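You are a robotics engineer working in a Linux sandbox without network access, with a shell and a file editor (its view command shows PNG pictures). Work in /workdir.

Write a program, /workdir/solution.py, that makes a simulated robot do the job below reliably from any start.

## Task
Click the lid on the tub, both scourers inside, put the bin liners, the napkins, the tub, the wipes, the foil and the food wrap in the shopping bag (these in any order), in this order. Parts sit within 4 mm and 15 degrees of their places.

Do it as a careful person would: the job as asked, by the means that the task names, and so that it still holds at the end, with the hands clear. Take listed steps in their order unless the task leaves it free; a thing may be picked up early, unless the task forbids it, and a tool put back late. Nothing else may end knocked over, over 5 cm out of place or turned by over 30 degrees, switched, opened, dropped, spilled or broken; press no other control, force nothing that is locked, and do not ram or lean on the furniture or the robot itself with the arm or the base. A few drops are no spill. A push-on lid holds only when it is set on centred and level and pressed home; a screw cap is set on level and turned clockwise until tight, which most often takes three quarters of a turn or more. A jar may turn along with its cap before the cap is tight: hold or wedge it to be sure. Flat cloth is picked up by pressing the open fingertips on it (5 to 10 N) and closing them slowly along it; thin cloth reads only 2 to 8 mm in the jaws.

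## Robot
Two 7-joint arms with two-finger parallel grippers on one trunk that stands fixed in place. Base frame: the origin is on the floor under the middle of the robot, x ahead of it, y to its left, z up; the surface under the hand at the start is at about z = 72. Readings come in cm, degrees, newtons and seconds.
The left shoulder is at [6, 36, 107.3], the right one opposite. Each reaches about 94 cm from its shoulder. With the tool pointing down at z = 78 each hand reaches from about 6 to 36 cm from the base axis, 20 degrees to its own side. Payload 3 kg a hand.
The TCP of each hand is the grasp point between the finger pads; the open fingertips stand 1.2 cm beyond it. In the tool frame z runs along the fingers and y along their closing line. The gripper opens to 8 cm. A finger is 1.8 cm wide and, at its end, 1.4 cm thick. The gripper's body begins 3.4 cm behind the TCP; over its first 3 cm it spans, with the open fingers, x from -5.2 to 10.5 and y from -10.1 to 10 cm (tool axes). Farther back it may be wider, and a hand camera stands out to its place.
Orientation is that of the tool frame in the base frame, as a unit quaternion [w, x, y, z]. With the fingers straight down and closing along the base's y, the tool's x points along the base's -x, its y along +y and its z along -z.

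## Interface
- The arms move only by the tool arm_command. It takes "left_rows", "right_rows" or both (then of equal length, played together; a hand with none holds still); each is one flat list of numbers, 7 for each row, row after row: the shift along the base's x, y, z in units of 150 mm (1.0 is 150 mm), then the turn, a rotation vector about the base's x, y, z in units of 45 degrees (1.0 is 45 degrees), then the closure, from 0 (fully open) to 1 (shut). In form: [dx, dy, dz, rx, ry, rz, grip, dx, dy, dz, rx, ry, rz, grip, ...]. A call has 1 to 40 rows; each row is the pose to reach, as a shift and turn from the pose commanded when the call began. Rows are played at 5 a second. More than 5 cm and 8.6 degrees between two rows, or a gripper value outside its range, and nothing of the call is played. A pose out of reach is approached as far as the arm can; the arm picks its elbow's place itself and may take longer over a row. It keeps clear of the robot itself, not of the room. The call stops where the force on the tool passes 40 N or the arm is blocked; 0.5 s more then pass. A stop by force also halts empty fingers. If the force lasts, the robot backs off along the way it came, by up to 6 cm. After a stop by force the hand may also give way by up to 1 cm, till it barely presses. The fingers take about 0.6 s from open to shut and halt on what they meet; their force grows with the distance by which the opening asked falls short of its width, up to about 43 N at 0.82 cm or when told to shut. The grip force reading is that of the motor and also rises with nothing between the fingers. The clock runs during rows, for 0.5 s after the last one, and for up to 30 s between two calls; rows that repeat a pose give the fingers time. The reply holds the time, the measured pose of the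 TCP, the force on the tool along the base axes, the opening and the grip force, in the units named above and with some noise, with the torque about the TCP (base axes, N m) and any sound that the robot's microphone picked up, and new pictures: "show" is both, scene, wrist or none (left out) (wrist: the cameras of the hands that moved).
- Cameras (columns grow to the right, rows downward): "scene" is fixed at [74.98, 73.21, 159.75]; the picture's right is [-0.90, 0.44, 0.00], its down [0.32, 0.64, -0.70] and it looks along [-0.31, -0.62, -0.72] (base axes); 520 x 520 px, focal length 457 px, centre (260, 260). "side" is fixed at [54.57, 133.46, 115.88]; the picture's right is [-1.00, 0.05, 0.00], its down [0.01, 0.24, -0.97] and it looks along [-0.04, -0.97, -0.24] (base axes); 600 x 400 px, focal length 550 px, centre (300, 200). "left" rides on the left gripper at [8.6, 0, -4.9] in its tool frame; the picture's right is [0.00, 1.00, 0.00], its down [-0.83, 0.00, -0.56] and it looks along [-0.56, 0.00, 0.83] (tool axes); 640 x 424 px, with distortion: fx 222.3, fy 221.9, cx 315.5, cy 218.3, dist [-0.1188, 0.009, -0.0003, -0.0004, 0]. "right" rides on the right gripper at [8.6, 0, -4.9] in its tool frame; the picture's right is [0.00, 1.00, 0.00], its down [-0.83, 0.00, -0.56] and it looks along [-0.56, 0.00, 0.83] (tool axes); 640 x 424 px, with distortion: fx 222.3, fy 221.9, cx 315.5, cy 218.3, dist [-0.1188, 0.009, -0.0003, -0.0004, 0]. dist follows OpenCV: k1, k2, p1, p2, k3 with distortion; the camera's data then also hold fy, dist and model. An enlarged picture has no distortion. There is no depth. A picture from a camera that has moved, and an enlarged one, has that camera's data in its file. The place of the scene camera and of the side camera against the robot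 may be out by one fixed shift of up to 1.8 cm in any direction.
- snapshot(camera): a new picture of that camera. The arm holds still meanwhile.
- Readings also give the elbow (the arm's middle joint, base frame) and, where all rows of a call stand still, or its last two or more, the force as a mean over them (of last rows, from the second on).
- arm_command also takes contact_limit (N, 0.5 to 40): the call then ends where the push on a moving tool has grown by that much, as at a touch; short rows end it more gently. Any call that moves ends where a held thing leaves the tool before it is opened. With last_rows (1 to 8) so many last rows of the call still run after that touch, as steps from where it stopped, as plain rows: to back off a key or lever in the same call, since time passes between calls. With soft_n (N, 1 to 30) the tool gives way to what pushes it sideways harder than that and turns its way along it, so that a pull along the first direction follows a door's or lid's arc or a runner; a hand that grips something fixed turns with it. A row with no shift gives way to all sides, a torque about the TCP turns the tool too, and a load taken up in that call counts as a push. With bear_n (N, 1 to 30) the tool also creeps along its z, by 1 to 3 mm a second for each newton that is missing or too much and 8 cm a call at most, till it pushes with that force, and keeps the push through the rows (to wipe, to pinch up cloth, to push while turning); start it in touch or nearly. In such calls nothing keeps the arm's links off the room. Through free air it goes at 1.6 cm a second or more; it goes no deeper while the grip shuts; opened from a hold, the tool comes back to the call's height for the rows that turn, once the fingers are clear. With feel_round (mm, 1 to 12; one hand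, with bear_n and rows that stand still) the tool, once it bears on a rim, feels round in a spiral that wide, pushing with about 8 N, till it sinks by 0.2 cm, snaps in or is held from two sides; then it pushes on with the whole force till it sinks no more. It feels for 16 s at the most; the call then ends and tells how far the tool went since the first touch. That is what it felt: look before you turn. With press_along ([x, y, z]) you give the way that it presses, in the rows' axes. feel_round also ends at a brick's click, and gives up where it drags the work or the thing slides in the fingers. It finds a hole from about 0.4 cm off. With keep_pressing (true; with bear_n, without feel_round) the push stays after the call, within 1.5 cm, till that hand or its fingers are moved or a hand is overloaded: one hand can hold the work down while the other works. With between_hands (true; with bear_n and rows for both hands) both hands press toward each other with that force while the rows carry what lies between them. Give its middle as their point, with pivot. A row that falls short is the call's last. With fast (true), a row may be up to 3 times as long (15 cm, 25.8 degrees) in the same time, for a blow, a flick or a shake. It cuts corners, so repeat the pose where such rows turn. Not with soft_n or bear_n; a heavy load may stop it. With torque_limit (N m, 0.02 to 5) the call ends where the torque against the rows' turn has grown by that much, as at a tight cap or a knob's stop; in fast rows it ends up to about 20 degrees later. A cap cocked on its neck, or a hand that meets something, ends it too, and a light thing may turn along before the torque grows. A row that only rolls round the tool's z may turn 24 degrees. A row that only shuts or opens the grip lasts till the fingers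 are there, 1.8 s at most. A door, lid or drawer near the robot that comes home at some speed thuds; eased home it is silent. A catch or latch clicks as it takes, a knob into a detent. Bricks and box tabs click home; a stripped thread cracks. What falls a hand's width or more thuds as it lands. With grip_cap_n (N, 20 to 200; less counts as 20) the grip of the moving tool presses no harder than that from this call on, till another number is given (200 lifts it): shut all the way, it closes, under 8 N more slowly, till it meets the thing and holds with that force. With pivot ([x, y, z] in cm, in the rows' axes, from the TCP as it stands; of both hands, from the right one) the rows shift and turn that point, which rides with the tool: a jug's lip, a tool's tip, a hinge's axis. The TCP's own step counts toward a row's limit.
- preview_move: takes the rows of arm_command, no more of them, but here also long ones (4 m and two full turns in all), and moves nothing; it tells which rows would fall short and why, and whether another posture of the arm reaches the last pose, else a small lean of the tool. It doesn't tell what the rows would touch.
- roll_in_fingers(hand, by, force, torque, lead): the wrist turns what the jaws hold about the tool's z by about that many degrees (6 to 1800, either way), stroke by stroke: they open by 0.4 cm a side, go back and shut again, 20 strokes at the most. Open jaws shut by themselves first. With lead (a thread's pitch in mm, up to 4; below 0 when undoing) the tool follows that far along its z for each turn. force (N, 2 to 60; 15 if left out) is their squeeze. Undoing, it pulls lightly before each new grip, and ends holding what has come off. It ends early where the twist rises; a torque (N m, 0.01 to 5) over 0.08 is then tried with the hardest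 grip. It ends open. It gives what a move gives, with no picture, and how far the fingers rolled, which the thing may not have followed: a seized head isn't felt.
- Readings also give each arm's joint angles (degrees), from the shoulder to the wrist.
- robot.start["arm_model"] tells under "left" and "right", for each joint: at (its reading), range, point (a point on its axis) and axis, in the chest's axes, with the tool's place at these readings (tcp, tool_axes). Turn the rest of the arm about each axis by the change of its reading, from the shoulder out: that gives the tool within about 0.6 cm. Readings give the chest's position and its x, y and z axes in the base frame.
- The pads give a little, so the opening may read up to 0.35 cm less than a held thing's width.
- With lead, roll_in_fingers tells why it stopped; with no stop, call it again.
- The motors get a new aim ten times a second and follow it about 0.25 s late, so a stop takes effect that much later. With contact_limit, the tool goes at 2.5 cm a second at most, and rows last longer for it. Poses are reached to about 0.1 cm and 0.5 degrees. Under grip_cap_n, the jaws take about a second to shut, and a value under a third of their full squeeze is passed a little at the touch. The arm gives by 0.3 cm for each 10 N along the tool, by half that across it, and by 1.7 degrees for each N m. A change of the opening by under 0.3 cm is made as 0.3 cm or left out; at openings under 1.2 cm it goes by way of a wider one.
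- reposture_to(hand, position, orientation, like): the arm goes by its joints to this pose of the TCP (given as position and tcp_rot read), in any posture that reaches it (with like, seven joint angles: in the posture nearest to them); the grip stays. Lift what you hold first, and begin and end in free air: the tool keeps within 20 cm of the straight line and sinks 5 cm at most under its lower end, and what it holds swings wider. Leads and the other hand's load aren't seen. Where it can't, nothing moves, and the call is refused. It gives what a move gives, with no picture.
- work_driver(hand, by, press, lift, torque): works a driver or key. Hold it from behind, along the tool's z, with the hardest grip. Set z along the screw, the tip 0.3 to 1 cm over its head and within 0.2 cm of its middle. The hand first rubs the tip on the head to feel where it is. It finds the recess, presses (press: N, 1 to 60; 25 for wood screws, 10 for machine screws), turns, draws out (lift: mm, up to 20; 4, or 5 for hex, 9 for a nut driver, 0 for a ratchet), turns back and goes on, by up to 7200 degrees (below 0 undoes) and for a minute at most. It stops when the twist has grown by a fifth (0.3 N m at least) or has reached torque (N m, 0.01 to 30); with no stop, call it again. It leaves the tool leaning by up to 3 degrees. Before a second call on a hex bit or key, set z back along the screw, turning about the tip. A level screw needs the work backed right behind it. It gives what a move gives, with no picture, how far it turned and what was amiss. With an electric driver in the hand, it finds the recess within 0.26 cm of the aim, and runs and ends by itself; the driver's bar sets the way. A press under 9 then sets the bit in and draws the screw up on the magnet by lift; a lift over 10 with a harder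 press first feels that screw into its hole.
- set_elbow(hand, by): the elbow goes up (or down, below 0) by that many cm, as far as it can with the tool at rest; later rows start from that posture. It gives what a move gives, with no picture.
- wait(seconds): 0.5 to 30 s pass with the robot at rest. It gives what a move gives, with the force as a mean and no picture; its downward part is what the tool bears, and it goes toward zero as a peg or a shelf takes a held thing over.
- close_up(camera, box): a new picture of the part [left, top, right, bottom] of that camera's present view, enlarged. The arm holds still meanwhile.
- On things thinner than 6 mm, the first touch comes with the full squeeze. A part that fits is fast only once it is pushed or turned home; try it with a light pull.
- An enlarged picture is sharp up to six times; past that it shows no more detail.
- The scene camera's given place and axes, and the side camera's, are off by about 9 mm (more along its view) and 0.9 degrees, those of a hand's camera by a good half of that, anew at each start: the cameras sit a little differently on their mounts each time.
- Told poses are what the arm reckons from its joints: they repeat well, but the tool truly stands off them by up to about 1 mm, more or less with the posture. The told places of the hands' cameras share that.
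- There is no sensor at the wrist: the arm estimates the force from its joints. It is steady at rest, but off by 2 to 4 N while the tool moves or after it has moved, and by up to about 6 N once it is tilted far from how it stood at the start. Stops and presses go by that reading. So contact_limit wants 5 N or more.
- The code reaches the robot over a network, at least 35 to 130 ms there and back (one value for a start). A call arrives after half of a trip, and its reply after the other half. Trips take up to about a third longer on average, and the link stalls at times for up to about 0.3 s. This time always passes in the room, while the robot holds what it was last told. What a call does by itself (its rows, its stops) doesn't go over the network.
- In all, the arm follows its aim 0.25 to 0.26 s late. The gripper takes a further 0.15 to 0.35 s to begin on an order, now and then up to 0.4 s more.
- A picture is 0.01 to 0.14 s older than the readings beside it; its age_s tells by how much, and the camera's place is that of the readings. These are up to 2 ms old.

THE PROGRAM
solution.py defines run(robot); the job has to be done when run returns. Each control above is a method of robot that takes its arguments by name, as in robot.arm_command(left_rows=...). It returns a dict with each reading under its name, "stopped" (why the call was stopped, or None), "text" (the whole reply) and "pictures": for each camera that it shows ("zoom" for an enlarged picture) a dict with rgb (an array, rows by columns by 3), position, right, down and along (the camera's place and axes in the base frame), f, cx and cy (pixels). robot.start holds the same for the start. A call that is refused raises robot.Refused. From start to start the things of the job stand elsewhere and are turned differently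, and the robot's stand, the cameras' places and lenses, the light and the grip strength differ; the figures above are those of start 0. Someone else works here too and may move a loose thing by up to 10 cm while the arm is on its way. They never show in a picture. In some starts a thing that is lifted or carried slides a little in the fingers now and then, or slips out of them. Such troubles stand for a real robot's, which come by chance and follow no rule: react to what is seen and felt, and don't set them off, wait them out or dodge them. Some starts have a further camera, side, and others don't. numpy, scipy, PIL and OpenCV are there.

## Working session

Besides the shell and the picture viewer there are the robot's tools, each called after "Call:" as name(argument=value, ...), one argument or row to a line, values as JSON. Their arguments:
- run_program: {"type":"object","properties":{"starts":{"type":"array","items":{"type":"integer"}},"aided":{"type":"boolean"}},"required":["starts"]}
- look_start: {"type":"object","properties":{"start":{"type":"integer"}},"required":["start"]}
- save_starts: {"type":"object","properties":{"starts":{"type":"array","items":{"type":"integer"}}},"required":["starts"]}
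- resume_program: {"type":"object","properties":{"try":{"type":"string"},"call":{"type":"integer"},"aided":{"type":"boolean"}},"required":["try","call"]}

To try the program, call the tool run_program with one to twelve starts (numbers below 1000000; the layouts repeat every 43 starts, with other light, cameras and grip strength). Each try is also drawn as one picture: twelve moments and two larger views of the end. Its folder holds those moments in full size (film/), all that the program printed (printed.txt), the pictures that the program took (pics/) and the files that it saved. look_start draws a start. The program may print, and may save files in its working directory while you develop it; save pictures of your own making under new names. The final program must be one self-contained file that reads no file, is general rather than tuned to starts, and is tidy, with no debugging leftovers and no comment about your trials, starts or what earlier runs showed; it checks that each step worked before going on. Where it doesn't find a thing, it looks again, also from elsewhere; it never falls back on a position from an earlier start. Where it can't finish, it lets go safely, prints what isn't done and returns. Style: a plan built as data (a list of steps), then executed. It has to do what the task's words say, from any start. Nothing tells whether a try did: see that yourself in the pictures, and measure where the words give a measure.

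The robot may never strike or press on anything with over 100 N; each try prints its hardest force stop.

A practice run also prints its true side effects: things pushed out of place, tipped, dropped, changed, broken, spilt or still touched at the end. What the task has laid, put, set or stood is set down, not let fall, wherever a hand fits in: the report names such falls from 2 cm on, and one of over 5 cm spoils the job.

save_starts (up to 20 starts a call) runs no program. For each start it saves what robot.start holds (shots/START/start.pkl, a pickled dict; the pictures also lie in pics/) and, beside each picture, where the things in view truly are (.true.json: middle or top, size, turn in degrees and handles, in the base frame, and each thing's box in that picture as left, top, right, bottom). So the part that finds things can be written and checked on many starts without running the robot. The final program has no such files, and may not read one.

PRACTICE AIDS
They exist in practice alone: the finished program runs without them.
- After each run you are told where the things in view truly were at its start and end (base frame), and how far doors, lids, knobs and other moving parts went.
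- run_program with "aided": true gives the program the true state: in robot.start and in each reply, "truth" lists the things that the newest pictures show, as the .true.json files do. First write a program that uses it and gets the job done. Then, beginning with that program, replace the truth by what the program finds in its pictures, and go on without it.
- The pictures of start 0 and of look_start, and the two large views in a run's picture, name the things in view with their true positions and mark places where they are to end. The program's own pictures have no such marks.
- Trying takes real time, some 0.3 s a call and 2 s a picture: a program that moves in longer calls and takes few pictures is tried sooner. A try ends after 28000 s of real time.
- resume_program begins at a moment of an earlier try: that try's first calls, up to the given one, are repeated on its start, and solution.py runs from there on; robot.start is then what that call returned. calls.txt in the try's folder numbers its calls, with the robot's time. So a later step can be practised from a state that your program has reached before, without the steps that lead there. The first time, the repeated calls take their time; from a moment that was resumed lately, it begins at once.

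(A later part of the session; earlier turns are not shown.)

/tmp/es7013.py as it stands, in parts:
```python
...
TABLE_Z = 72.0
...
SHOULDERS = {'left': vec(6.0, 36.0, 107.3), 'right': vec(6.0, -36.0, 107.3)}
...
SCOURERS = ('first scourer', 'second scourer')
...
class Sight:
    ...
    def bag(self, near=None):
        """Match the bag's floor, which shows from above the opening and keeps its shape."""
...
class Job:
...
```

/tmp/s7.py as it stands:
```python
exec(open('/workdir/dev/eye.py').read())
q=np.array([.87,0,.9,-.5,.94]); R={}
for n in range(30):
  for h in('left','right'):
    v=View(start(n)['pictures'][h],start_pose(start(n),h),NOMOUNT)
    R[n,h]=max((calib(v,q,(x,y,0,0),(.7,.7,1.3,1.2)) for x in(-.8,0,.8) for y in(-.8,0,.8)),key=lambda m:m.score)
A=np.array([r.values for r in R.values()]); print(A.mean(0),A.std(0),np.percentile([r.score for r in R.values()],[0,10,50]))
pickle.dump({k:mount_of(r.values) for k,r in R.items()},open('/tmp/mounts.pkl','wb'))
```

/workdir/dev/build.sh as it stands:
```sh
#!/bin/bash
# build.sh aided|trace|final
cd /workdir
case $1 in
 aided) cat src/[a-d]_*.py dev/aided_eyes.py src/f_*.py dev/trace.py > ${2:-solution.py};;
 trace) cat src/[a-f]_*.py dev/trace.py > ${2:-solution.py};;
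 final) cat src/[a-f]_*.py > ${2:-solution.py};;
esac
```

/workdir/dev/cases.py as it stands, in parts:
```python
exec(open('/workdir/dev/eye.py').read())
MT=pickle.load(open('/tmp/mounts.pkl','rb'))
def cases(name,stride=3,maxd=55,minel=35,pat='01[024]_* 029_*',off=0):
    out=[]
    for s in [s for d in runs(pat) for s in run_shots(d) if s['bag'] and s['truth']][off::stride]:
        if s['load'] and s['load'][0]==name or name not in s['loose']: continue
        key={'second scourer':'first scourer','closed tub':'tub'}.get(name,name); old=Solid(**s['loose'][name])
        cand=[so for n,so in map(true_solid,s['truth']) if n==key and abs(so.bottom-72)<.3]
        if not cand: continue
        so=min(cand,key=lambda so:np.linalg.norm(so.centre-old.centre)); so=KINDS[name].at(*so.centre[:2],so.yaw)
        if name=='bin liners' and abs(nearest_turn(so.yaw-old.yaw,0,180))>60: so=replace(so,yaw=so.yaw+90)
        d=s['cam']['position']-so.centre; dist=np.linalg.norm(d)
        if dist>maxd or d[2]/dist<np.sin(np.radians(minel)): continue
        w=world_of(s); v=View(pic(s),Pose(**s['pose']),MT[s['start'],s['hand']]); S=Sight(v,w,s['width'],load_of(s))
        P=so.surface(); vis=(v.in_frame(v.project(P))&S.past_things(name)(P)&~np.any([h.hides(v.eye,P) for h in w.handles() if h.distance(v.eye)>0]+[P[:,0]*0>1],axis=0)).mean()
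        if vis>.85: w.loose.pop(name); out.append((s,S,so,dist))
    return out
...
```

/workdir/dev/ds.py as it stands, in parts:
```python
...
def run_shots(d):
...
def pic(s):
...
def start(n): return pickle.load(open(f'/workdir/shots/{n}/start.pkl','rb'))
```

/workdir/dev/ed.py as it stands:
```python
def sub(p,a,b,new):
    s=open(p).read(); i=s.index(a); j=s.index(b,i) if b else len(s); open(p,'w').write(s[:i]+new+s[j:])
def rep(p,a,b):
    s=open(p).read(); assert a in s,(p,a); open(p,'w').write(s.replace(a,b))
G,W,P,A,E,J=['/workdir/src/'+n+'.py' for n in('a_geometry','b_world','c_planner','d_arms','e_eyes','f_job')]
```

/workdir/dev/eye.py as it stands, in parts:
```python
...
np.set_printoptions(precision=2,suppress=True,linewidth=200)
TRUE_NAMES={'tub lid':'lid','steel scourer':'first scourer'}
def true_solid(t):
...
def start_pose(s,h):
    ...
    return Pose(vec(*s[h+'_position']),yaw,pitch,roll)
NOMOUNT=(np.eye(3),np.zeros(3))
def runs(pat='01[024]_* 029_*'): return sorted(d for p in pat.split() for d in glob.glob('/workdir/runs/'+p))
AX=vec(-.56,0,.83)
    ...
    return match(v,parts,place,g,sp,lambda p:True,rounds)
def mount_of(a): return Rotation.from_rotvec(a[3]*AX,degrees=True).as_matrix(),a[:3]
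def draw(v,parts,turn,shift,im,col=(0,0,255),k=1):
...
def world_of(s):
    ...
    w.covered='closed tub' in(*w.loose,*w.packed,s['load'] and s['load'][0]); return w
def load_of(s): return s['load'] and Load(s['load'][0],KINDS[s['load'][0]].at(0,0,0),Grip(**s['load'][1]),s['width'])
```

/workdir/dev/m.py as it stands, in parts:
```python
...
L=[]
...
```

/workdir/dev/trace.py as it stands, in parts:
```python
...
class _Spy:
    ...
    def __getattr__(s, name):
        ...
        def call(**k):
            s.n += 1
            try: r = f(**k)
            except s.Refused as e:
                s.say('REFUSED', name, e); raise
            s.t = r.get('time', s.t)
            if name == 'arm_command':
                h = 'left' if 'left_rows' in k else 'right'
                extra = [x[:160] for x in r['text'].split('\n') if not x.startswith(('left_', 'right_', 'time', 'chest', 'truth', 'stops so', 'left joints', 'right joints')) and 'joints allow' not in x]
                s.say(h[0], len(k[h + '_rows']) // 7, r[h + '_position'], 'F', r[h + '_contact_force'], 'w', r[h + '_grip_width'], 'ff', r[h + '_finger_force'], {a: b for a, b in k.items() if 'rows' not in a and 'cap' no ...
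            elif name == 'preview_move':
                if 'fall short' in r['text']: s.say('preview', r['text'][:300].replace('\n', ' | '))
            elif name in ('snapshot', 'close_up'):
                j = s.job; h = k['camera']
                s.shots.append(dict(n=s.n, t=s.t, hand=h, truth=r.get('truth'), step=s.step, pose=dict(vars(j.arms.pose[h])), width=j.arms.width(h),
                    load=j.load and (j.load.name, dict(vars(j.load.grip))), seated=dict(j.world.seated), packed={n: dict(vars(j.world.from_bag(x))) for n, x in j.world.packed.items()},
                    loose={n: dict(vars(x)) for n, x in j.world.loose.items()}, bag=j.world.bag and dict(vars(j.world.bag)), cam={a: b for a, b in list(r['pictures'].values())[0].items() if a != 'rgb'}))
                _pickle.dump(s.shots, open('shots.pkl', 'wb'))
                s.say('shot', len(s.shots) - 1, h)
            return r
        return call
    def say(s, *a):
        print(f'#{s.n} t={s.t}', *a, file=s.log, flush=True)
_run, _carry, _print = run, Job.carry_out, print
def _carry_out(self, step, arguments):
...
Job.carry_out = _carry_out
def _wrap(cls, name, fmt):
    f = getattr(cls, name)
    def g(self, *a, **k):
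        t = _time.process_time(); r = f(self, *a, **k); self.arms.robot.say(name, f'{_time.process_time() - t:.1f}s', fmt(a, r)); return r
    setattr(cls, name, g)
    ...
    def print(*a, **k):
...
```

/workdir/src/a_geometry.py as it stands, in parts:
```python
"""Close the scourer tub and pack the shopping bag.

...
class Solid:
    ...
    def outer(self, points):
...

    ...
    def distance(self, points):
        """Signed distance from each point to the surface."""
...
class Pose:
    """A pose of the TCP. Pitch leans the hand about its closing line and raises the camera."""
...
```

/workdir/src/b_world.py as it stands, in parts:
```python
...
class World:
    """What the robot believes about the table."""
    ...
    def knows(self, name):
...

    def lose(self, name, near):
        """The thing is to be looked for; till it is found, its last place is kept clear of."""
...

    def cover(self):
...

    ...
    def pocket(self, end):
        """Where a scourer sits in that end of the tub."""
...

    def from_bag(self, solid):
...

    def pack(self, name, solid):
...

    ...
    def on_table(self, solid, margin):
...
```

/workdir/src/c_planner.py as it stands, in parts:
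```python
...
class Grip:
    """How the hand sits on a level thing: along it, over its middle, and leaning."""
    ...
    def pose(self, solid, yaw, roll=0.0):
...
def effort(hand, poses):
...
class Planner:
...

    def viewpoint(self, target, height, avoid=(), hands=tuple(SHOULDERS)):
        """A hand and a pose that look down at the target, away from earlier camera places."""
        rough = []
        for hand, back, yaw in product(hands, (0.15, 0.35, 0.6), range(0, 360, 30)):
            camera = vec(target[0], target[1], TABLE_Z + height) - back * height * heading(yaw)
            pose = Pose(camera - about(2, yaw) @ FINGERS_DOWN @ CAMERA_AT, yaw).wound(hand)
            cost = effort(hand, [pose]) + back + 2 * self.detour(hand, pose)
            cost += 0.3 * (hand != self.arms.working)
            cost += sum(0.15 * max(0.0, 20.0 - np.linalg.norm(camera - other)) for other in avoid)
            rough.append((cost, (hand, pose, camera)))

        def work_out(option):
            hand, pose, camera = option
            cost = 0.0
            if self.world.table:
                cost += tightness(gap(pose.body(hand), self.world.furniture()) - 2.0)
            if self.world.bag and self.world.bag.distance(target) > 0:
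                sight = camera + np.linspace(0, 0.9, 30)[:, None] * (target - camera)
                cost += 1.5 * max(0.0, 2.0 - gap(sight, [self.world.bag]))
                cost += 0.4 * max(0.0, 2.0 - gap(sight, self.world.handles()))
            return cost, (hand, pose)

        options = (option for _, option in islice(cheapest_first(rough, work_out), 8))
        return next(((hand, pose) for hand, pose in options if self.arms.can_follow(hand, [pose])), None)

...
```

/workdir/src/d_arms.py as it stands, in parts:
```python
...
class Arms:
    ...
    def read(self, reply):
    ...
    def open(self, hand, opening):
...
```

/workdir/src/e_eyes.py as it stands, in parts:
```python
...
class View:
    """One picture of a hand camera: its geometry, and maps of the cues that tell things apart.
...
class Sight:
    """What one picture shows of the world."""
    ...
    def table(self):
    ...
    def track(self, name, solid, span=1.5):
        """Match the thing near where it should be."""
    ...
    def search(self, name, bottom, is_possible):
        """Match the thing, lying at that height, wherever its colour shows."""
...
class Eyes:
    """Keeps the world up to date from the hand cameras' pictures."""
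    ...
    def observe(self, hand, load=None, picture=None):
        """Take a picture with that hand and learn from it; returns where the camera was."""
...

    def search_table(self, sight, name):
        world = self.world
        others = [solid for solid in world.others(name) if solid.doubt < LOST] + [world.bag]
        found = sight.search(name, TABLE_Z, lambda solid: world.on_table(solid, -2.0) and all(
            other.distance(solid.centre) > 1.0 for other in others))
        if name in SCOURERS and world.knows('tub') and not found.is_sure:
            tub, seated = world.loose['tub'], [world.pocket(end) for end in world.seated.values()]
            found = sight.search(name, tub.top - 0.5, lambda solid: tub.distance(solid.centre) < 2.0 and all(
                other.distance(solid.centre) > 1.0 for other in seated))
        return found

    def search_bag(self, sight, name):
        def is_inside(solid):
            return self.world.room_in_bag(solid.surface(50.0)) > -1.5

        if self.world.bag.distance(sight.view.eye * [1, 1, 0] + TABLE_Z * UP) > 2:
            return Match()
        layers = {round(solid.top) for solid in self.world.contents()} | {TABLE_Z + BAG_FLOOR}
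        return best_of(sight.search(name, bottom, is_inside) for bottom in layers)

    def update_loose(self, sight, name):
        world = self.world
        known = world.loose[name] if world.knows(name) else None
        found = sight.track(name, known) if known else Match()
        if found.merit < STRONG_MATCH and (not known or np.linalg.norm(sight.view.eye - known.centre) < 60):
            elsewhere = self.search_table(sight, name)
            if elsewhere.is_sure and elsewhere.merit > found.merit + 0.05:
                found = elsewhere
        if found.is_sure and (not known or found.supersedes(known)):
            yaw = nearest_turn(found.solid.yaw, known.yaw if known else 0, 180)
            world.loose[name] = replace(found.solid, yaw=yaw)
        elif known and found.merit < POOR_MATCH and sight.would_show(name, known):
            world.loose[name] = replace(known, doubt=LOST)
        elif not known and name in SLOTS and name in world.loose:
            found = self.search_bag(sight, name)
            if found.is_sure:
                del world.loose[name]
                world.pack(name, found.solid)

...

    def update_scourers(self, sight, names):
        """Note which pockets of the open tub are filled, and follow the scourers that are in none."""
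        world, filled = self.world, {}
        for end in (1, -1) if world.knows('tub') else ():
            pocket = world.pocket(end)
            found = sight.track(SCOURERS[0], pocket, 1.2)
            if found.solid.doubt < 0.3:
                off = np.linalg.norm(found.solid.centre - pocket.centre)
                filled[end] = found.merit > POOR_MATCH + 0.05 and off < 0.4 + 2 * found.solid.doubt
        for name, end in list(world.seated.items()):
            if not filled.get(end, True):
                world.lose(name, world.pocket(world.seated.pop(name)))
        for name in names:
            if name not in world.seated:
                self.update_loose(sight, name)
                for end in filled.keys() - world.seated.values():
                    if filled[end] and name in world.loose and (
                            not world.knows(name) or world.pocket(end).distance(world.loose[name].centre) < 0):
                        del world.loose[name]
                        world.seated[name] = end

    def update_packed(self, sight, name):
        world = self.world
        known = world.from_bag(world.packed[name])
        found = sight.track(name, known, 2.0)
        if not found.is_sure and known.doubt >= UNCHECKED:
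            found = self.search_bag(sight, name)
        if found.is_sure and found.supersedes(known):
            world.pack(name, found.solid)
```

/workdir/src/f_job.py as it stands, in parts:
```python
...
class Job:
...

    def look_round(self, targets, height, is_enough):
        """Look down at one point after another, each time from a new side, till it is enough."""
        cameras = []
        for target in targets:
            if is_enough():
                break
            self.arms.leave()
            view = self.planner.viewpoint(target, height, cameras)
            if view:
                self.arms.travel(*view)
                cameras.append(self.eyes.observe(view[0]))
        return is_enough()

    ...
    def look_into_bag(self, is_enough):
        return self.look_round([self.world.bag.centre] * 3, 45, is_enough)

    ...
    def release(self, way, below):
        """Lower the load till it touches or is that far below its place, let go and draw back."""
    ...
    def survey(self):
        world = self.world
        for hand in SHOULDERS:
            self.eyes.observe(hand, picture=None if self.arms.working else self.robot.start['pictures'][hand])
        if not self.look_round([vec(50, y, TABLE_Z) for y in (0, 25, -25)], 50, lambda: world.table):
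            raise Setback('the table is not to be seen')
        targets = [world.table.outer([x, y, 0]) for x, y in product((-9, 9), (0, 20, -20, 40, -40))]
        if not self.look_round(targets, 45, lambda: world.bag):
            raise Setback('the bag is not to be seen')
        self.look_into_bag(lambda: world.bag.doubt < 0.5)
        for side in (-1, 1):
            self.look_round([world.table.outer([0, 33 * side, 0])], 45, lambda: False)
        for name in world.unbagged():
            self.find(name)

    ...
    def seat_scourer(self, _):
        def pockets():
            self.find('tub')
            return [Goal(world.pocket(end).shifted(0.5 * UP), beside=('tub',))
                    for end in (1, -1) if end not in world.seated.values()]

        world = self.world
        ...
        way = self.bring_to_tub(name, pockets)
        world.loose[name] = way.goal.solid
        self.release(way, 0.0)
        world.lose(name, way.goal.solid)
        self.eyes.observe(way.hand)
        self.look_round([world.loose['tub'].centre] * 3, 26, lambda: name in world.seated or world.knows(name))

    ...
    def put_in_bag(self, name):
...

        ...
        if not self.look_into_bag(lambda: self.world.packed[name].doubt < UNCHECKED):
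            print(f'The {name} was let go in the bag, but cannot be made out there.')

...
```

```bash
cd /workdir; cat > /tmp/e2.py <<'E'
exec(open('/workdir/dev/ed.py').read())
rep(J,"""        world.loose[name] = way.goal.solid
        self.release(way, 0.0)
        world.lose(name, way.goal.solid)
""","""        world.lose(name, way.goal.solid)
        self.release(way, 0.0)
""")
rep(J,"print(f'The {name} was let go in the bag, but cannot be made out there.')","print(f'Set down in the bag, but not to be made out there: the {name}')")
T='/workdir/dev/trace.py'
sub(T,"_run, _carry, _print","def _wrap",'''_run, _attempt, _print, _observe = run, Job.attempt, print, Eyes.observe
def _attempt2(self, action, *arguments):
    spy = self.arms.robot; spy.job = self; spy.step = action.__name__ + ' ' + str(list(arguments)); spy.say('=====', spy.step)
    return _attempt(self, action, *arguments)
Job.attempt = _attempt2
def _observe2(self, hand, load=None, picture=None):
    w = self.world; state = lambda: {**w.loose, **{'@' + n: x for n, x in w.packed.items()}, 'bag': w.bag, 'table': w.table}
    before = state(); t = _time.process_time(); r = _observe(self, hand, load, picture); spy = self.robot; out = []
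    truth = (spy.shots[-1]['truth'] if not picture else None) or []
    for n, x in state().items():
        if x is before.get(n): continue
        if n[0] == '@': x = w.from_bag(x)
        key = {'lid': 'tub lid', 'closed tub': 'tub', 'first scourer': 'steel scourer', 'second scourer': 'steel scourer', 'bag': 'shopping bag'}.get(n.strip('@'), n.strip('@'))
        e = min([np.linalg.norm((x.centre - q['centre'] + ([.7, 0, 0] if n == 'bag' else 0))[:2]) for q in truth if q['name'] == key], default=None)
        out.append(f"{n[:8]} " + ('LOST' if x.doubt == LOST else f"({x.centre[0]:.1f},{x.centre[1]:.1f},{x.yaw:.0f}) d{x.doubt:.2f}" + ('' if e is None else f" e{e:.2f}" + '!!' * bool(e > .5 + x.doubt))))
    spy.say(f'seen {_time.process_time() - t:.1f}s', '; '.join(out), dict(w.seated) if not w.covered and w.seated else '', 'handle_out' * w.handle_out if 'fold' in spy.step else '')
    if not picture:
        spy.shots[-1].update(mount=np.median(self.mountings[hand] or [np.zeros(4)], axis=0), table=w.table and dict(vars(w.table)), covered=w.covered); _pickle.dump(spy.shots, open('shots.pkl', 'wb'))
    return r
Eyes.observe = _observe2
''')
rep(T,"                _pickle.dump(s.shots, open('shots.pkl', 'wb'))\n                s.say('shot', len(s.shots) - 1, h)\n","")
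Y='/workdir/dev/eye.py'
rep(Y,"NOMOUNT=(np.eye(3),np.zeros(3))","NOMOUNT=np.zeros(4)")
rep(Y,"Grip(**s['load'][1]),s['width'])","Grip(**s['load'][1]))")
rep(Y,"def mount_of(a): return Rotation.from_rotvec(a[3]*AX,degrees=True).as_matrix(),a[:3]","def mount_of(a): return a")
E
python /tmp/e2.py; export OMP_NUM_THREADS=1; python /tmp/s7.py; dev/build.sh trace; cat > /tmp/t8.py <<'E'
exec(open('/workdir/dev/cases.py').read())
# offline: feed the pictures of old runs to Eyes
class FA: pass
for d in runs(sys.argv[1]):
    S=run_shots(d); n=S[0]['start']; w=World(); a=FA(); st=start(n); a.pose={h:start_pose(st,h) for h in SHOULDERS}; a.width=lambda h:8.; e=Eyes(None,w,a)
    for h in SHOULDERS: e.observe(h,picture=st['pictures'][h])
    print(d,w.table and w.table.centre,w.bag and w.bag.centre)
    for s in S:
        ref=world_of(s); a.pose[s['hand']]=Pose(**s['pose']); a.width=lambda h:s['width']; ld=load_of(s)
        if w.bag is None: w.bag=replace(ref.bag,doubt=.3)
        if ld: w.loose.pop(ld.name,None)
        if ref.covered and not w.covered:
            w.loose.pop('lid',None); w.cover()
        for k in ref.packed:
            if k not in w.packed: w.loose.pop(k,None); w.pack(k,ref.from_bag(ref.packed[k]))
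        for k in SCOURERS:
            if k in ref.seated and k not in w.seated and k not in w.loose: w.lose(k,w.loose['tub'])
        if ld and ld.name in SCOURERS and len([k for k in SCOURERS if k in w.loose])==1:
            o=[k for k in SCOURERS if k!=ld.name][0]
            if o in ref.loose: w.loose[o]=replace(ref.loose[o],doubt=.5)
        state=lambda:{**w.loose,**{'@'+n:x for n,x in w.packed.items()},'bag':w.bag}; b=state(); t=time.time(); e.observe(s['hand'],ld,pic(s)); out=[]
        for k,x in state().items():
            if x is b.get(k): continue
            if k[0]=='@': x=w.from_bag(x)
            key={'lid':'tub lid','closed tub':'tub','first scourer':'steel scourer','second scourer':'steel scourer','bag':'shopping bag'}.get(k.strip('@'),k.strip('@'))
            er=min([np.linalg.norm((x.centre-q['centre']+([.7,0,0] if k=='bag' else 0))[:2]) for q in s['truth'] if q['name']==key],default=9)
            if x.doubt==LOST or er>.3+x.doubt or b.get(k) is None or b[k].doubt>=1: out.append(f'{k} '+('LOST' if x.doubt==LOST else f'd{x.doubt:.2f} e{er:.2f}'+'!!'*int(er>.3+x.doubt)))
        if out: print(' ',s['file'][-14:],s['step'][:24],f'{time.time()-t:.1f}s','; '.join(out),w.seated if not w.covered else '',w.handle_out)
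E
python /tmp/t8.py '029_start12 029_start8' | cut -c1-220
```

```text
[-0.08  0.01 -0.09  0.01] [0.4  0.32 0.47 0.3 ] [0.59 0.85 0.9 ]
/workdir/runs/029_start12 [72.87 -2.9  72.  ] None
  s/004_left.png survey [] 2.1s tub d0.32 e0.34; lid d0.32 e0.13; bin liners d0.36 e0.56; first scourer d0.93 e0.20 {} False
  /009_right.png survey [] 1.8s napkins d0.40 e0.03; wipes d0.40 e0.11; food wrap d0.31 e0.15; second scourer d0.32 e51.75!! {} False
  s/041_left.png seat_scourer ['first sco 1.9s tub d0.15 e0.07 {} False
  s/068_left.png seat_scourer ['first sco 1.1s first scourer d0.14 e2.18!! {} False
  s/135_left.png click_lid [] 1.5s closed tub d0.16 e0.09  False
  s/161_left.png fold_handle_out [] 1.4s foil d0.49 e0.62  False
  /176_right.png fold_handle_out [] 0.7s bag d0.30 e0.91!!  True
  /208_right.png put_in_bag ['food wrap'] 0.6s foil d0.78 e16.47!!; @food wrap d0.36 e0.03  True
  s/242_left.png put_in_bag ['bin liners' 0.1s @bin liners d0.24 e0.16  True
  /277_right.png put_in_bag ['foil'] 0.3s @foil d0.24 e0.10  True
  s/311_left.png put_in_bag ['closed tub' 0.1s @closed tub d0.21 e0.27  True
  /345_right.png put_in_bag ['napkins'] 0.1s @napkins d0.22 e0.11  True
  /376_right.png put_in_bag ['wipes'] 0.1s @wipes d0.18 e0.19  True
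/workdir/runs/029_start8 [57.92  1.06 72.  ] [46.49  1.06 81.  ]
  s/004_left.png survey [] 0.9s tub d0.32 e0.37; first scourer d0.35 e0.45 {} False
  s/015_left.png seat_scourer ['first sco 1.6s second scourer d0.69 e0.31 {} False
  s/103_left.png click_lid [] 0.7s closed tub d0.17 e0.63!!  False
  s/176_left.png put_in_bag ['food wrap'] 0.4s @food wrap d0.23 e0.32  False
  s/209_left.png put_in_bag ['bin liners' 0.6s @bin liners d0.24 e0.20  False
  /243_right.png put_in_bag ['foil'] 0.8s @foil d0.25 e0.07  False
  /306_right.png put_in_bag ['napkins'] 1.6s @napkins d0.22 e0.37  False
  /341_right.png put_in_bag ['wipes'] 0.4s wipes d0.16 e0.13  False
  /381_right.png put_in_bag ['wipes'] 1.3s @wipes d0.19 e0.38  False
```

```bash
cd /workdir; python dev/m.py /tmp/a.png 2 1.3 runs/029_start12/pics/009_right.png runs/029_start12/pics/068_left.png runs/029_start12/pics/208_right.png runs/029_start12/pics/176_right.png; sed -n 1,80p runs/029_start12/log.txt | grep -v "^#[0-9]* t=[0-9.]* [lr] " | cut -c1-150
```

```text
#0 t=0 ===== survey []
#1 t=0 viewpoint 0.0s left [ 71.5  29.  112.1] y-0 p0 r0
#4 t=4.7 shot 0 left
#5 t=4.7 viewpoint 0.0s right [ 71.5 -37.  112.1] y0 p0 r0
#8 t=10.8 shot 1 right
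#8 t=10.8 ===== seat_scourer ['first scourer']
#8 t=10.8 free_spots 1.8s tub ('left', 'right') 80
#10 t=10.8 transfer 2.1s tub left c2.4 [69.7 24.4 73.6] y72 p15 r0 o8.0 1.2 step[0. 0.]
#13 t=21.2 shot 2 left
#15 t=21.2 transfer 0.2s tub left c1.7 [69.7 24.4 73.6] y72 p15 r0 o8.0 1.2 step[0. 0.]
#17 t=23.5 shot 3 left
#19 t=23.5 transfer 0.2s tub left c1.6 [69.7 24.4 73.6] y72 p15 r0 o8.0 1.2 step[0. 0.]
#25 t=32.8 placement 0.1s tub left c0.3 [68.2 26.  73.6] y0 p15 r0 o8.0 1.2 step[0. 0.]
#27 t=35.9 shot 4 left
#28 t=35.9 placement 0.0s tub left c0.2 [68.2 26.  73.6] y0 p15 r0 o8.0 1.2 step[0. 0.]
#35 t=44.2 shot 5 left
#37 t=44.2 transfer 0.1s first scourer left c0.2 [50.6 34.2 74.6] y0 p0 r0 o6.8 0.0 step[0. 0.]
#39 t=46.3 shot 6 left
#41 t=46.3 transfer 0.1s first scourer left c0.1 [50.6 34.2 74.6] y0 p0 r0 o6.8 0.0 step[0. 0.]
#48 t=56.7 placement 0.0s first scourer left c0.1 [64.6 26.  75.5] y0 p0 r0 o6.8 0.0 step[0. 0.]
#50 t=58.3 shot 7 left
#51 t=58.3 placement 0.0s first scourer left c0.0 [64.6 26.  75.5] y0 p0 r0 o6.8 0.0 step[0. 0.]
#58 t=67.0 shot 8 left
#58 t=67.0 ===== seat_scourer ['second scourer']
#60 t=67.0 transfer 0.0s second scourer left c0.2 [52.4 19.6 74.6] y-60 p0 r0 o6.8 0.0 step[0. 0.]
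#64 t=72.8 shot 9 left
#66 t=72.8 transfer 0.0s second scourer left c0.3 [52.4 19.6 74.6] y-60 p0 r0 o6.8 0.0 step[0. 0.]
#68 t=74.8 shot 10 left
#70 t=74.8 transfer 0.0s second scourer left c0.2 [52.4 19.6 74.6] y-60 p0 r0 o6.8 0.0 step[0. 0.]
#77 t=85.2 placement 0.0s second scourer left c0.2 [69.4 25.9 75.5] y-0 p0 r0 o6.8 0.0 step[0. 0.]
#80 t=89.6 shot 11 left
#81 t=89.6 placement 0.0s second scourer left c0.1 [69.4 25.9 75.5] y-0 p0 r0 o6.8 0.0 step[0. 0.]
#83 t=91.5 shot 12 left
#84 t=91.5 placement 0.0s second scourer left c0.0 [69.4 25.9 75.5] y-0 p0 r0 o6.8 0.0 step[0. 0.]
```

View /tmp/a.png

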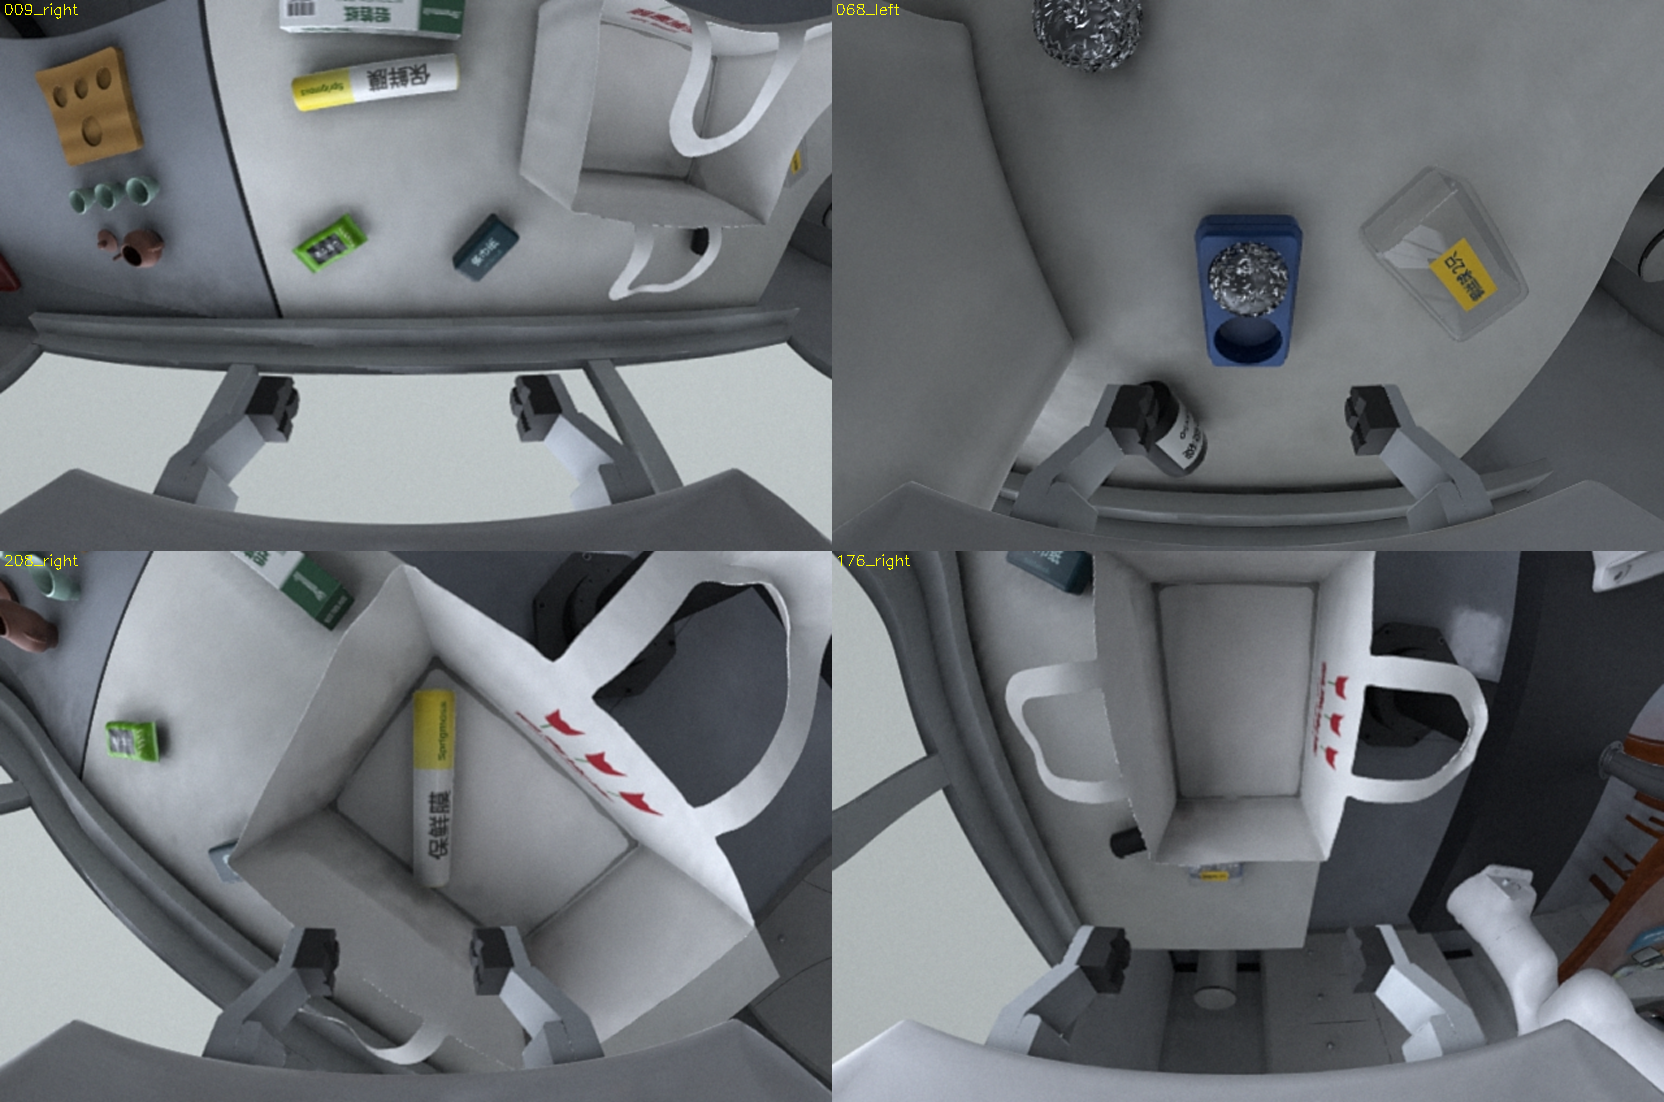

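```bash
cd /workdir; export OMP_NUM_THREADS=1; cat > /tmp/t9.py <<'E'
exec(open('/workdir/dev/cases.py').read())
for d in runs('014_* 029_*'):
  for s in run_shots(d):
    if 'tub' not in s['loose'] or not s['seated']: continue
    w=world_of(s); v=View(pic(s),Pose(**s['pose']),MT[s['start'],s['hand']]); S=Sight(v,w,s['width'],load_of(s))
    m=S.track('tub',w.loose['tub'])
    if m.solid.doubt>.35: continue
    w.loose['tub']=m.solid; o=f"{s['file'][14:]:36} {str(s['load'] and s['load'][0]):15} tub {m.merit:.2f} d{m.solid.doubt:.2f} |"
    for end in(1,-1):
        p=w.pocket(end); f=S.track(SCOURERS[0],p,1.2); T=[np.array(t['centre']) for t in s['truth'] if 'scour' in t['name'] and np.linalg.norm(t['centre']-p.centre)<2.6]
        o+=f" m{f.merit:.2f} d{f.solid.doubt:.2f} off{np.linalg.norm(f.solid.centre-p.centre):.2f} true {str((T[0]-p.centre).round(1)) if T else '-':18}|"
    print(o)
E
python /tmp/t9.py | awk 'NR%2==0' | head -50
```

```text
014_start1/pics/063_left.png         second scourer  tub 0.95 d0.23 | m0.45 d0.23 off1.36 true -                 | m0.88 d0.22 off0.09 true [-0.  -0.1 -0. ]  |
014_start1/pics/076_left.png         None            tub 0.83 d0.15 | m0.78 d0.17 off0.28 true [-0.2  0.  -0. ]  | m0.87 d0.13 off0.09 true [ 0. -0. -0.]     |
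014_start14/pics/121_left.png        second scourer  tub 0.94 d0.24 | m0.90 d0.23 off0.09 true [-0.1 -0.  -0. ]  | m0.43 d0.25 off1.45 true -                 |
014_start14/pics/133_left.png        None            tub 0.86 d0.16 | m0.89 d0.14 off0.21 true [ 0.1  0.  -0. ]  | m0.79 d0.17 off0.49 true [ 0.1  0.1 -0. ]  |
014_start17/pics/080_left.png        None            tub 0.76 d0.16 | m0.85 d0.17 off0.36 true [-0.  -0.1 -0. ]  | m0.29 d0.16 off0.11 true -                 |
014_start2/pics/040_left.png         None            tub 0.90 d0.19 | m0.38 d0.21 off0.21 true -                 | m0.82 d0.17 off0.29 true [ 0.2  0.2 -0. ]  |
014_start2/pics/064_left.png         None            tub 0.85 d0.15 | m0.81 d0.17 off0.29 true [ 0.   0.1 -0. ]  | m0.89 d0.14 off0.19 true [ 0.1  0.2 -0. ]  |
014_start4/pics/040_left.png         None            tub 0.86 d0.15 | m0.84 d0.16 off0.40 true [ 0.1 -0.1 -0. ]  | m0.41 d0.13 off1.39 true -                 |
014_start8/pics/044_left.png         None            tub 0.84 d0.16 | m0.40 d0.14 off1.39 true -                 | m0.75 d0.17 off0.24 true [ 0.1 -0.1 -0. ]  |
014_start8/pics/072_left.png         None            tub 0.77 d0.17 | m0.80 d0.18 off0.41 true [-0.1 -0.3 -0. ]  | m0.82 d0.16 off0.14 true [-0.1 -0.3 -0. ]  |
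014_start9/pics/068_left.png         None            tub 0.76 d0.22 | m0.69 d0.26 off0.56 true [-0.2  0.  -0. ]  | m0.34 d0.20 off0.23 true -                 |
014_start9/pics/090_left.png         None            tub 0.87 d0.15 | m0.91 d0.13 off0.07 true [ 0.1 -0.  -0. ]  | m0.83 d0.16 off0.41 true [ 0.1 -0.2 -0. ]  |
029_start1/pics/069_left.png         second scourer  tub 0.95 d0.23 | m0.45 d0.24 off1.34 true -                 | m0.84 d0.22 off0.15 true [-0.2  0.1 -0. ]  |
029_start1/pics/082_left.png         None            tub 0.82 d0.15 | m0.86 d0.17 off0.47 true [-0.2 -0.1 -0. ]  | m0.87 d0.13 off0.05 true [-0.1  0.1 -0. ]  |
029_start11/pics/046_left.png        None            tub 0.80 d0.24 | m0.34 d0.19 off0.32 true -                 | m0.74 d0.39 off1.02 true [ 0.  -0.1 -0. ]  |
029_start12/pics/068_left.png        None            tub 0.90 d0.19 | m0.38 d0.21 off0.24 true -                 | m0.81 d0.17 off0.09 true [-0.1 -0.  -0. ]  |
029_start12/pics/079_left.png        None            tub 0.89 d0.30 | m0.41 d0.32 off1.34 true -                 | m0.60 d0.28 off0.96 true [-0.  -0.2 -0. ]  |
029_start12/pics/097_left.png        second scourer  tub 0.93 d0.20 | m0.38 d0.16 off1.09 true -                 | m0.88 d0.14 off0.06 true [-0.1 -0.  -0. ]  |
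029_start12/pics/111_left.png        None            tub 0.63 d0.17 | m0.69 d0.19 off0.16 true [ 0.1 -0.2 -0. ]  | m0.76 d0.15 off0.34 true [-0.1 -0.2 -0. ]  |
029_start2/pics/059_left.png         second scourer  tub 0.93 d0.21 | m0.40 d0.16 off1.26 true -                 | m0.87 d0.14 off0.10 true [ 0.   0.2 -0. ]  |
029_start2/pics/073_left.png         None            tub 0.70 d0.23 | m0.61 d0.24 off0.13 true [ 0.   0.1 -0. ]  | m0.53 d0.24 off0.25 true [ 0.   0.1 -0. ]  |
029_start2/pics/090_left.png         None            tub 0.88 d0.27 | m0.80 d0.26 off0.18 true [ 0.1  0.1 -0. ]  | m0.79 d0.26 off0.18 true [ 0.1  0.1 -0. ]  |
029_start2/pics/105_left.png         None            tub 0.82 d0.28 | m0.80 d0.28 off0.31 true [ 0.1  0.1 -0. ]  | m0.83 d0.28 off0.20 true [ 0.   0.1 -0. ]  |
029_start5/pics/079_right.png        None            tub 0.86 d0.16 | m0.79 d0.17 off0.34 true [ 0.2 -0.1 -0. ]  | m0.21 d0.14 off0.37 true -                 |
029_start5/pics/092_left.png         None            tub 0.69 d0.24 | m0.53 d0.22 off0.29 true [ 0.4 -0.  -0. ]  | m0.42 d0.25 off1.57 true -                 |
029_start5/pics/114_left.png         None            tub 0.81 d0.15 | m0.87 d0.13 off0.09 true [ 0.   0.1 -0. ]  | m0.68 d0.17 off0.07 true [ 0.1  0.1 -0. ]  |
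029_start5/pics/125_left.png         None            tub 0.68 d0.21 | m0.62 d0.23 off0.13 true [-0.1  0.1 -0. ]  | m0.71 d0.21 off0.35 true [-0.1  0.2 -0. ]  |
029_start8/pics/052_left.png         None            tub 0.73 d0.31 | m0.41 d0.28 off1.91 true -                 | m0.63 d0.36 off1.60 true [ 0.2 -0.5 -0. ]  |
029_start8/pics/073_left.png         None            tub 0.83 d0.15 | m0.75 d0.18 off0.51 true [-0.  -0.2 -0. ]  | m0.82 d0.13 off0.09 true [ 0.  -0.3 -0. ]  |
```

```bash
cd /workdir; cat > /tmp/e3.py <<'E'
exec(open('/workdir/dev/ed.py').read())
sub(E,"    def search_table(self","    def search_bag",'''    def has_room(self, name, solid):
        """Whether the thing could lie there on the table, beside all that is known."""
        world, axis = self.world, solid.outer(np.outer((-0.5, 0, 0.5), (solid.size[0] - solid.size[1], 0, 0)))
        others = [other for other in world.others(name) if other.doubt < LOST] + [world.bag]
        return world.on_table(solid, -2.0) and all(other.distance(axis).min() > 0.8 for other in others)

    def search_table(self, sight, name):
        def is_on_tub(solid):
            return world.loose['tub'].distance(solid.centre) < 2.0 and all(
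                world.pocket(end).distance(solid.centre) > 1.0 for end in world.seated.values())

        world = self.world
        found = sight.search(name, TABLE_Z, lambda solid: self.has_room(name, solid))
        if name in SCOURERS and world.knows('tub') and not world.knows(name) and not found.is_sure:
            found = sight.search(name, world.loose['tub'].top - 0.5, is_on_tub)
        return found

''')
rep(E,"""            if elsewhere.is_sure and elsewhere.merit > found.merit + 0.05:
                found = elsewhere""","""            if elsewhere.is_sure and elsewhere.merit > found.merit + 0.05 and (
                    not known or np.linalg.norm(elsewhere.solid.centre - known.centre) < 12):
                found = elsewhere""")
sub(E,"    def update_scourers","    def update_packed",'''    def update_scourers(self, sight, names):
        """Note which pockets of the open tub are filled, and follow the scourers that are in none."""
        world = self.world
        for end in (1, -1) if world.knows('tub') else ():
            pocket = world.pocket(end)
            found = sight.track(SCOURERS[0], pocket, 1.2)
            doubt, off = found.solid.doubt, np.linalg.norm(found.solid.centre - pocket.centre)
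            sitter = next((name for name in world.seated if world.seated[name] == end), None)
            missing = [name for name in names if name in world.loose
                       and (not world.knows(name) or pocket.distance(world.loose[name].centre) < 0)]
            if sitter and doubt < 0.25 and (found.merit < 0.47 or found.merit > 0.7 and off > 1.0):
                del world.seated[sitter]
                world.lose(sitter, pocket)
            elif missing and not sitter and doubt < 0.3 and found.merit > 0.5 and off < 0.4 + 2 * doubt:
                del world.loose[missing[0]]
                world.seated[missing[0]] = end
        for name in names:
            if world.knows(name) and world.loose[name].bottom < TABLE_Z + 1 and not self.has_room(name, world.loose[name]):
                world.lose(name, world.loose[name])
            if name not in world.seated:
                self.update_loose(sight, name)

''')
rep(P,"def viewpoint(self, target, height, avoid=(), hands=tuple(SHOULDERS)):","def viewpoint(self, target, height, slant, avoid):")
rep(P,"product(hands, (0.15, 0.35, 0.6), range(0, 360, 30))","product(SHOULDERS, (0.15, 0.3, 0.45, 0.6), range(0, 360, 30))")
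rep(P,"cost = effort(hand, [pose]) + back + 2","cost = effort(hand, [pose]) + 4 * abs(back - slant) + 2")
rep(J,"def look_round(self, targets, height, is_enough):","def look_round(self, targets, height, is_enough, slant=0.45):")
rep(J,"viewpoint(target, height, cameras)","viewpoint(target, height, slant, cameras)")
rep(J,"* 3, 45, is_enough)","* 3, 45, is_enough, slant=0.15)")
rep(J,"45, lambda: world.bag):","45, lambda: world.bag, slant=0.15):")
E
python /tmp/e3.py; dev/build.sh trace; export OMP_NUM_THREADS=1; python /tmp/t8.py '029_start12 029_start11' | cut -c1-220
```

```text
/workdir/runs/029_start11 [ 52.78 -14.21  72.  ] None
  s/004_left.png survey [] 1.8s tub d0.52 e0.19; lid d0.36 e0.33; bin liners d0.33 e0.21; first scourer d0.35 e0.19; second scourer d0.33 e0.10 {} False
  /009_right.png survey [] 1.4s napkins d0.65 e0.58; wipes d0.40 e0.75!!; food wrap d0.31 e0.51 {} False
  s/097_left.png click_lid [] 1.4s closed tub d0.16 e0.12  False
  s/125_left.png fold_handle_out [] 1.9s foil d0.60 e0.79  False
  s/138_left.png fold_handle_out [] 1.0s bag d0.30 e0.70!!  True
  /174_right.png put_in_bag ['food wrap'] 0.6s @food wrap d0.24 e0.18  True
  s/209_left.png put_in_bag ['bin liners' 0.2s @bin liners d0.23 e0.10  True
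  /244_right.png put_in_bag ['foil'] 0.3s @foil d0.23 e0.23  True
  /314_right.png put_in_bag ['napkins'] 0.8s napkins d0.24 e9.00!!  True
  /329_right.png put_in_bag ['napkins'] 0.8s @bin liners d0.23 e9.00!!  True
  /339_right.png put_in_bag ['napkins'] 0.8s @bin liners d0.23 e9.00!!  True
  /344_right.png put_in_bag ['wipes'] 0.4s wipes d0.24 e9.00!!  True
  /348_right.png put_in_bag ['wipes'] 0.4s wipes d0.16 e9.00!!  True
  /370_right.png put_in_bag ['wipes'] 2.0s @food wrap d0.42 e9.00!!; @bin liners d0.33 e9.00!!  True
/workdir/runs/029_start12 [72.87 -2.9  72.  ] None
  s/004_left.png survey [] 2.2s tub d0.32 e0.34; lid d0.32 e0.13; bin liners d0.36 e0.56; first scourer d0.93 e0.20 {} False
  /009_right.png survey [] 1.7s napkins d0.40 e0.03; wipes d0.40 e0.11; food wrap d0.31 e0.15; second scourer d0.32 e51.75!! {} False
  s/041_left.png seat_scourer ['first sco 1.7s tub d0.15 e0.07 {} False
  s/135_left.png click_lid [] 1.4s closed tub d0.16 e0.09  False
  s/161_left.png fold_handle_out [] 1.3s foil d0.49 e0.62  False
  /176_right.png fold_handle_out [] 0.7s bag d0.30 e0.91!!  True
  /208_right.png put_in_bag ['food wrap'] 0.5s @food wrap d0.24 e0.04  True
  s/242_left.png put_in_bag ['bin liners' 0.1s @bin liners d0.24 e0.16  True
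  /277_right.png put_in_bag ['foil'] 0.3s @foil d0.24 e0.10  True
  s/311_left.png put_in_bag ['closed tub' 0.1s @closed tub d0.21 e0.27  True
  /345_right.png put_in_bag ['napkins'] 0.1s @napkins d0.22 e0.11  True
  /376_right.png put_in_bag ['wipes'] 0.1s @wipes d0.18 e0.19  True
```

Call:
run_program(
  starts=[0,8],
  aided=true,
)

```text
start 0: the program crashed; ended at 146 s after 113 calls; force stops 0; side effects: none; picture: runs/039_start0/film.png
truly, at the start (base frame, cm): tub middle [80.4, 26.1, 73.0], turned -14.0 degrees; steel scourer middle [61.0, 21.6, 73.7], turned 110.0 degrees; steel scourer middle [43.3, 30.6, 73.7], turned 65.0 degrees; tub lid middle [59.6, 31.8, 73.4], turned -167.0 degrees; bin liners middle [46.6, 45.4, 74.6], turned 151.0 degrees; shopping bag middle [52.4, -4.0, 79.2]; napkins middle [78.6, -22.7, 74.1], turned -133.0 degrees; wipes middle [70.1, -43.5, 73.6], turned -162.0 degrees; foil middle [40.5, -36.4, 74.1], turned 93.0 degrees; food wrap middle [52.7, -37.4, 74.1], turned 159.0 degrees
truly, at the end (base frame, cm): tub middle [79.9, 26.3, 73.0], turned -14.0 degrees; steel scourer middle [82.4, 25.8, 74.1], turned 159.0 degrees; steel scourer middle [77.5, 26.8, 74.1], turned 43.0 degrees; tub lid middle [79.9, 26.3, 74.9], turned 167.0 degrees; bin liners middle [46.6, 45.4, 74.6], turned 151.0 degrees; shopping bag middle [52.4, -4.0, 79.2]; napkins middle [78.6, -22.7, 74.1], turned -133.0 degrees; wipes middle [70.1, -43.5, 73.6], turned -162.0 degrees; foil middle [40.5, -36.4, 74.1], turned 93.0 degrees; food wrap middle [52.7, -37.4, 74.1], turned 159.0 degrees
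Traceback (most recent call last):
  File "solution.py", line 1851, in run
    _run(spy)
    ~~~~^^^^^
  File "solution.py", line 1779, in run
    undone = job.carry_out(PLAN)
  File "solution.py", line 1752, in carry_out
    if not self.attempt(step.action, *step.arguments):
           ~~~~~~~~~~~~^^^^^^^^^^^^^^^^^^^^^^^^^^^^^^
  File "solution.py", line 1815, in _attempt2
    return _attempt(self, action, *arguments)
  File "solution.py", line 1735, in attempt
    action(self, *arguments)
    ~~~~~~^^^^^^^^^^^^^^^^^^
  File "solution.py", line 1674, in fold_handle_out
    check_bag()
    ~~~~~~~~~^^
  File "solution.py", line 1671, in check_bag
    self.look_into_bag(lambda: world.bag.doubt < 0.5)
    ~~~~~~~~~~~~~~~~~~^^^^^^^^^^^^^^^^^^^^^^^^^^^^^^^
  File "solution.py", line 1442, in look_into_bag
    return self.look_round([self.world.bag.centre] * 3, 45, is_enough, slant=0.15)
           ~~~~~~~~~~~~~~~^^^^^^^^^^^^^^^^^^^^^^^^^^^^^^^^^^^^^^^^^^^^^^^^^^^^^^^^
  File "solution.py", line 1425, in look_round
    cameras.append(self.eyes.observe(view[0]))
                   ~~~~~~~~~~~~~~~~~^^^^^^^^^
  File "solution.py", line 1827, in _observe2
    spy.say(f'seen {_time.process_time() - t:.1f}s', '; '.join(out), dict(w.seated) if not w.covered and w.seated else '', 'handle_out' * w.handle_out if 'fold' in spy.step else '')
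                                                                                                                           ~~~~~~~~~~~~~^~~~~~~~~~~~~~
TypeError: can't multiply sequence by non-int of type 'numpy.bool'

start 8: the program crashed; ended at 232 s after 188 calls; force stops 0; side effects: none; picture: runs/039_start8/film.png
truly, at the start (base frame, cm): tub middle [43.8, 28.5, 73.0], turned -180.0 degrees; steel scourer middle [61.2, 23.3, 73.7], turned 29.0 degrees; steel scourer middle [33.4, 42.9, 73.7], turned -146.0 degrees; tub lid middle [50.0, 41.0, 73.4], turned -89.0 degrees; bin liners middle [63.7, 40.8, 74.6], turned -56.0 degrees; shopping bag middle [47.4, 1.0, 79.2]; napkins middle [73.8, -14.0, 74.1], turned 51.0 degrees; wipes middle [55.9, -36.6, 73.6], turned -34.0 degrees; foil middle [36.2, -40.2, 74.1], turned -85.0 degrees; food wrap middle [43.9, -29.5, 74.1], turned -177.0 degrees
truly, at the end (base frame, cm): tub middle [43.3, 28.7, 73.0], turned 180.0 degrees; steel scourer middle [45.9, 28.7, 74.1], turned 119.0 degrees; steel scourer middle [40.9, 28.8, 74.1], turned -144.0 degrees; tub lid middle [43.3, 28.7, 74.9], turned 180.0 degrees; bin liners middle [63.7, 40.8, 74.6], turned -56.0 degrees; shopping bag middle [47.4, 1.0, 79.2]; napkins middle [73.8, -14.0, 74.1], turned 51.0 degrees; wipes middle [55.9, -36.6, 73.6], turned -34.0 degrees; foil middle [36.2, -40.2, 74.1], turned -85.0 degrees; food wrap middle [43.9, -29.5, 74.1], turned -177.0 degrees
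Setback: the place keeps changing
Traceback (most recent call last):
  File "solution.py", line 1851, in run
    _run(spy)
    ~~~~^^^^^
  File "solution.py", line 1779, in run
    undone = job.carry_out(PLAN)
  File "solution.py", line 1752, in carry_out
    if not self.attempt(step.action, *step.arguments):
           ~~~~~~~~~~~~^^^^^^^^^^^^^^^^^^^^^^^^^^^^^^
  File "solution.py", line 1815, in _attempt2
    return _attempt(self, action, *arguments)
  File "solution.py", line 1735, in attempt
    action(self, *arguments)
    ~~~~~~^^^^^^^^^^^^^^^^^^
  File "solution.py", line 1674, in fold_handle_out
    check_bag()
    ~~~~~~~~~^^
  File "solution.py", line 1671, in check_bag
    self.look_into_bag(lambda: world.bag.doubt < 0.5)
    ~~~~~~~~~~~~~~~~~~^^^^^^^^^^^^^^^^^^^^^^^^^^^^^^^
  File "solution.py", line 1442, in look_into_bag
    return self.look_round([self.world.bag.centre] * 3, 45, is_enough, slant=0.15)
           ~~~~~~~~~~~~~~~^^^^^^^^^^^^^^^^^^^^^^^^^^^^^^^^^^^^^^^^^^^^^^^^^^^^^^^^
  File "solution.py", line 1425, in look_round
    cameras.append(self.eyes.observe(view[0]))
                   ~~~~~~~~~~~~~~~~~^^^^^^^^^
  File "solution.py", line 1827, in _observe2
    spy.say(f'seen {_time.process_time() - t:.1f}s', '; '.join(out), dict(w.seated) if not w.covered and w.seated else '', 'handle_out' * w.handle_out if 'fold' in spy.step else '')
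                                                                                                                           ~~~~~~~~~~~~~^~~~~~~~~~~~~~
TypeError: can't multiply sequence by non-int of type 'numpy.bool'
```

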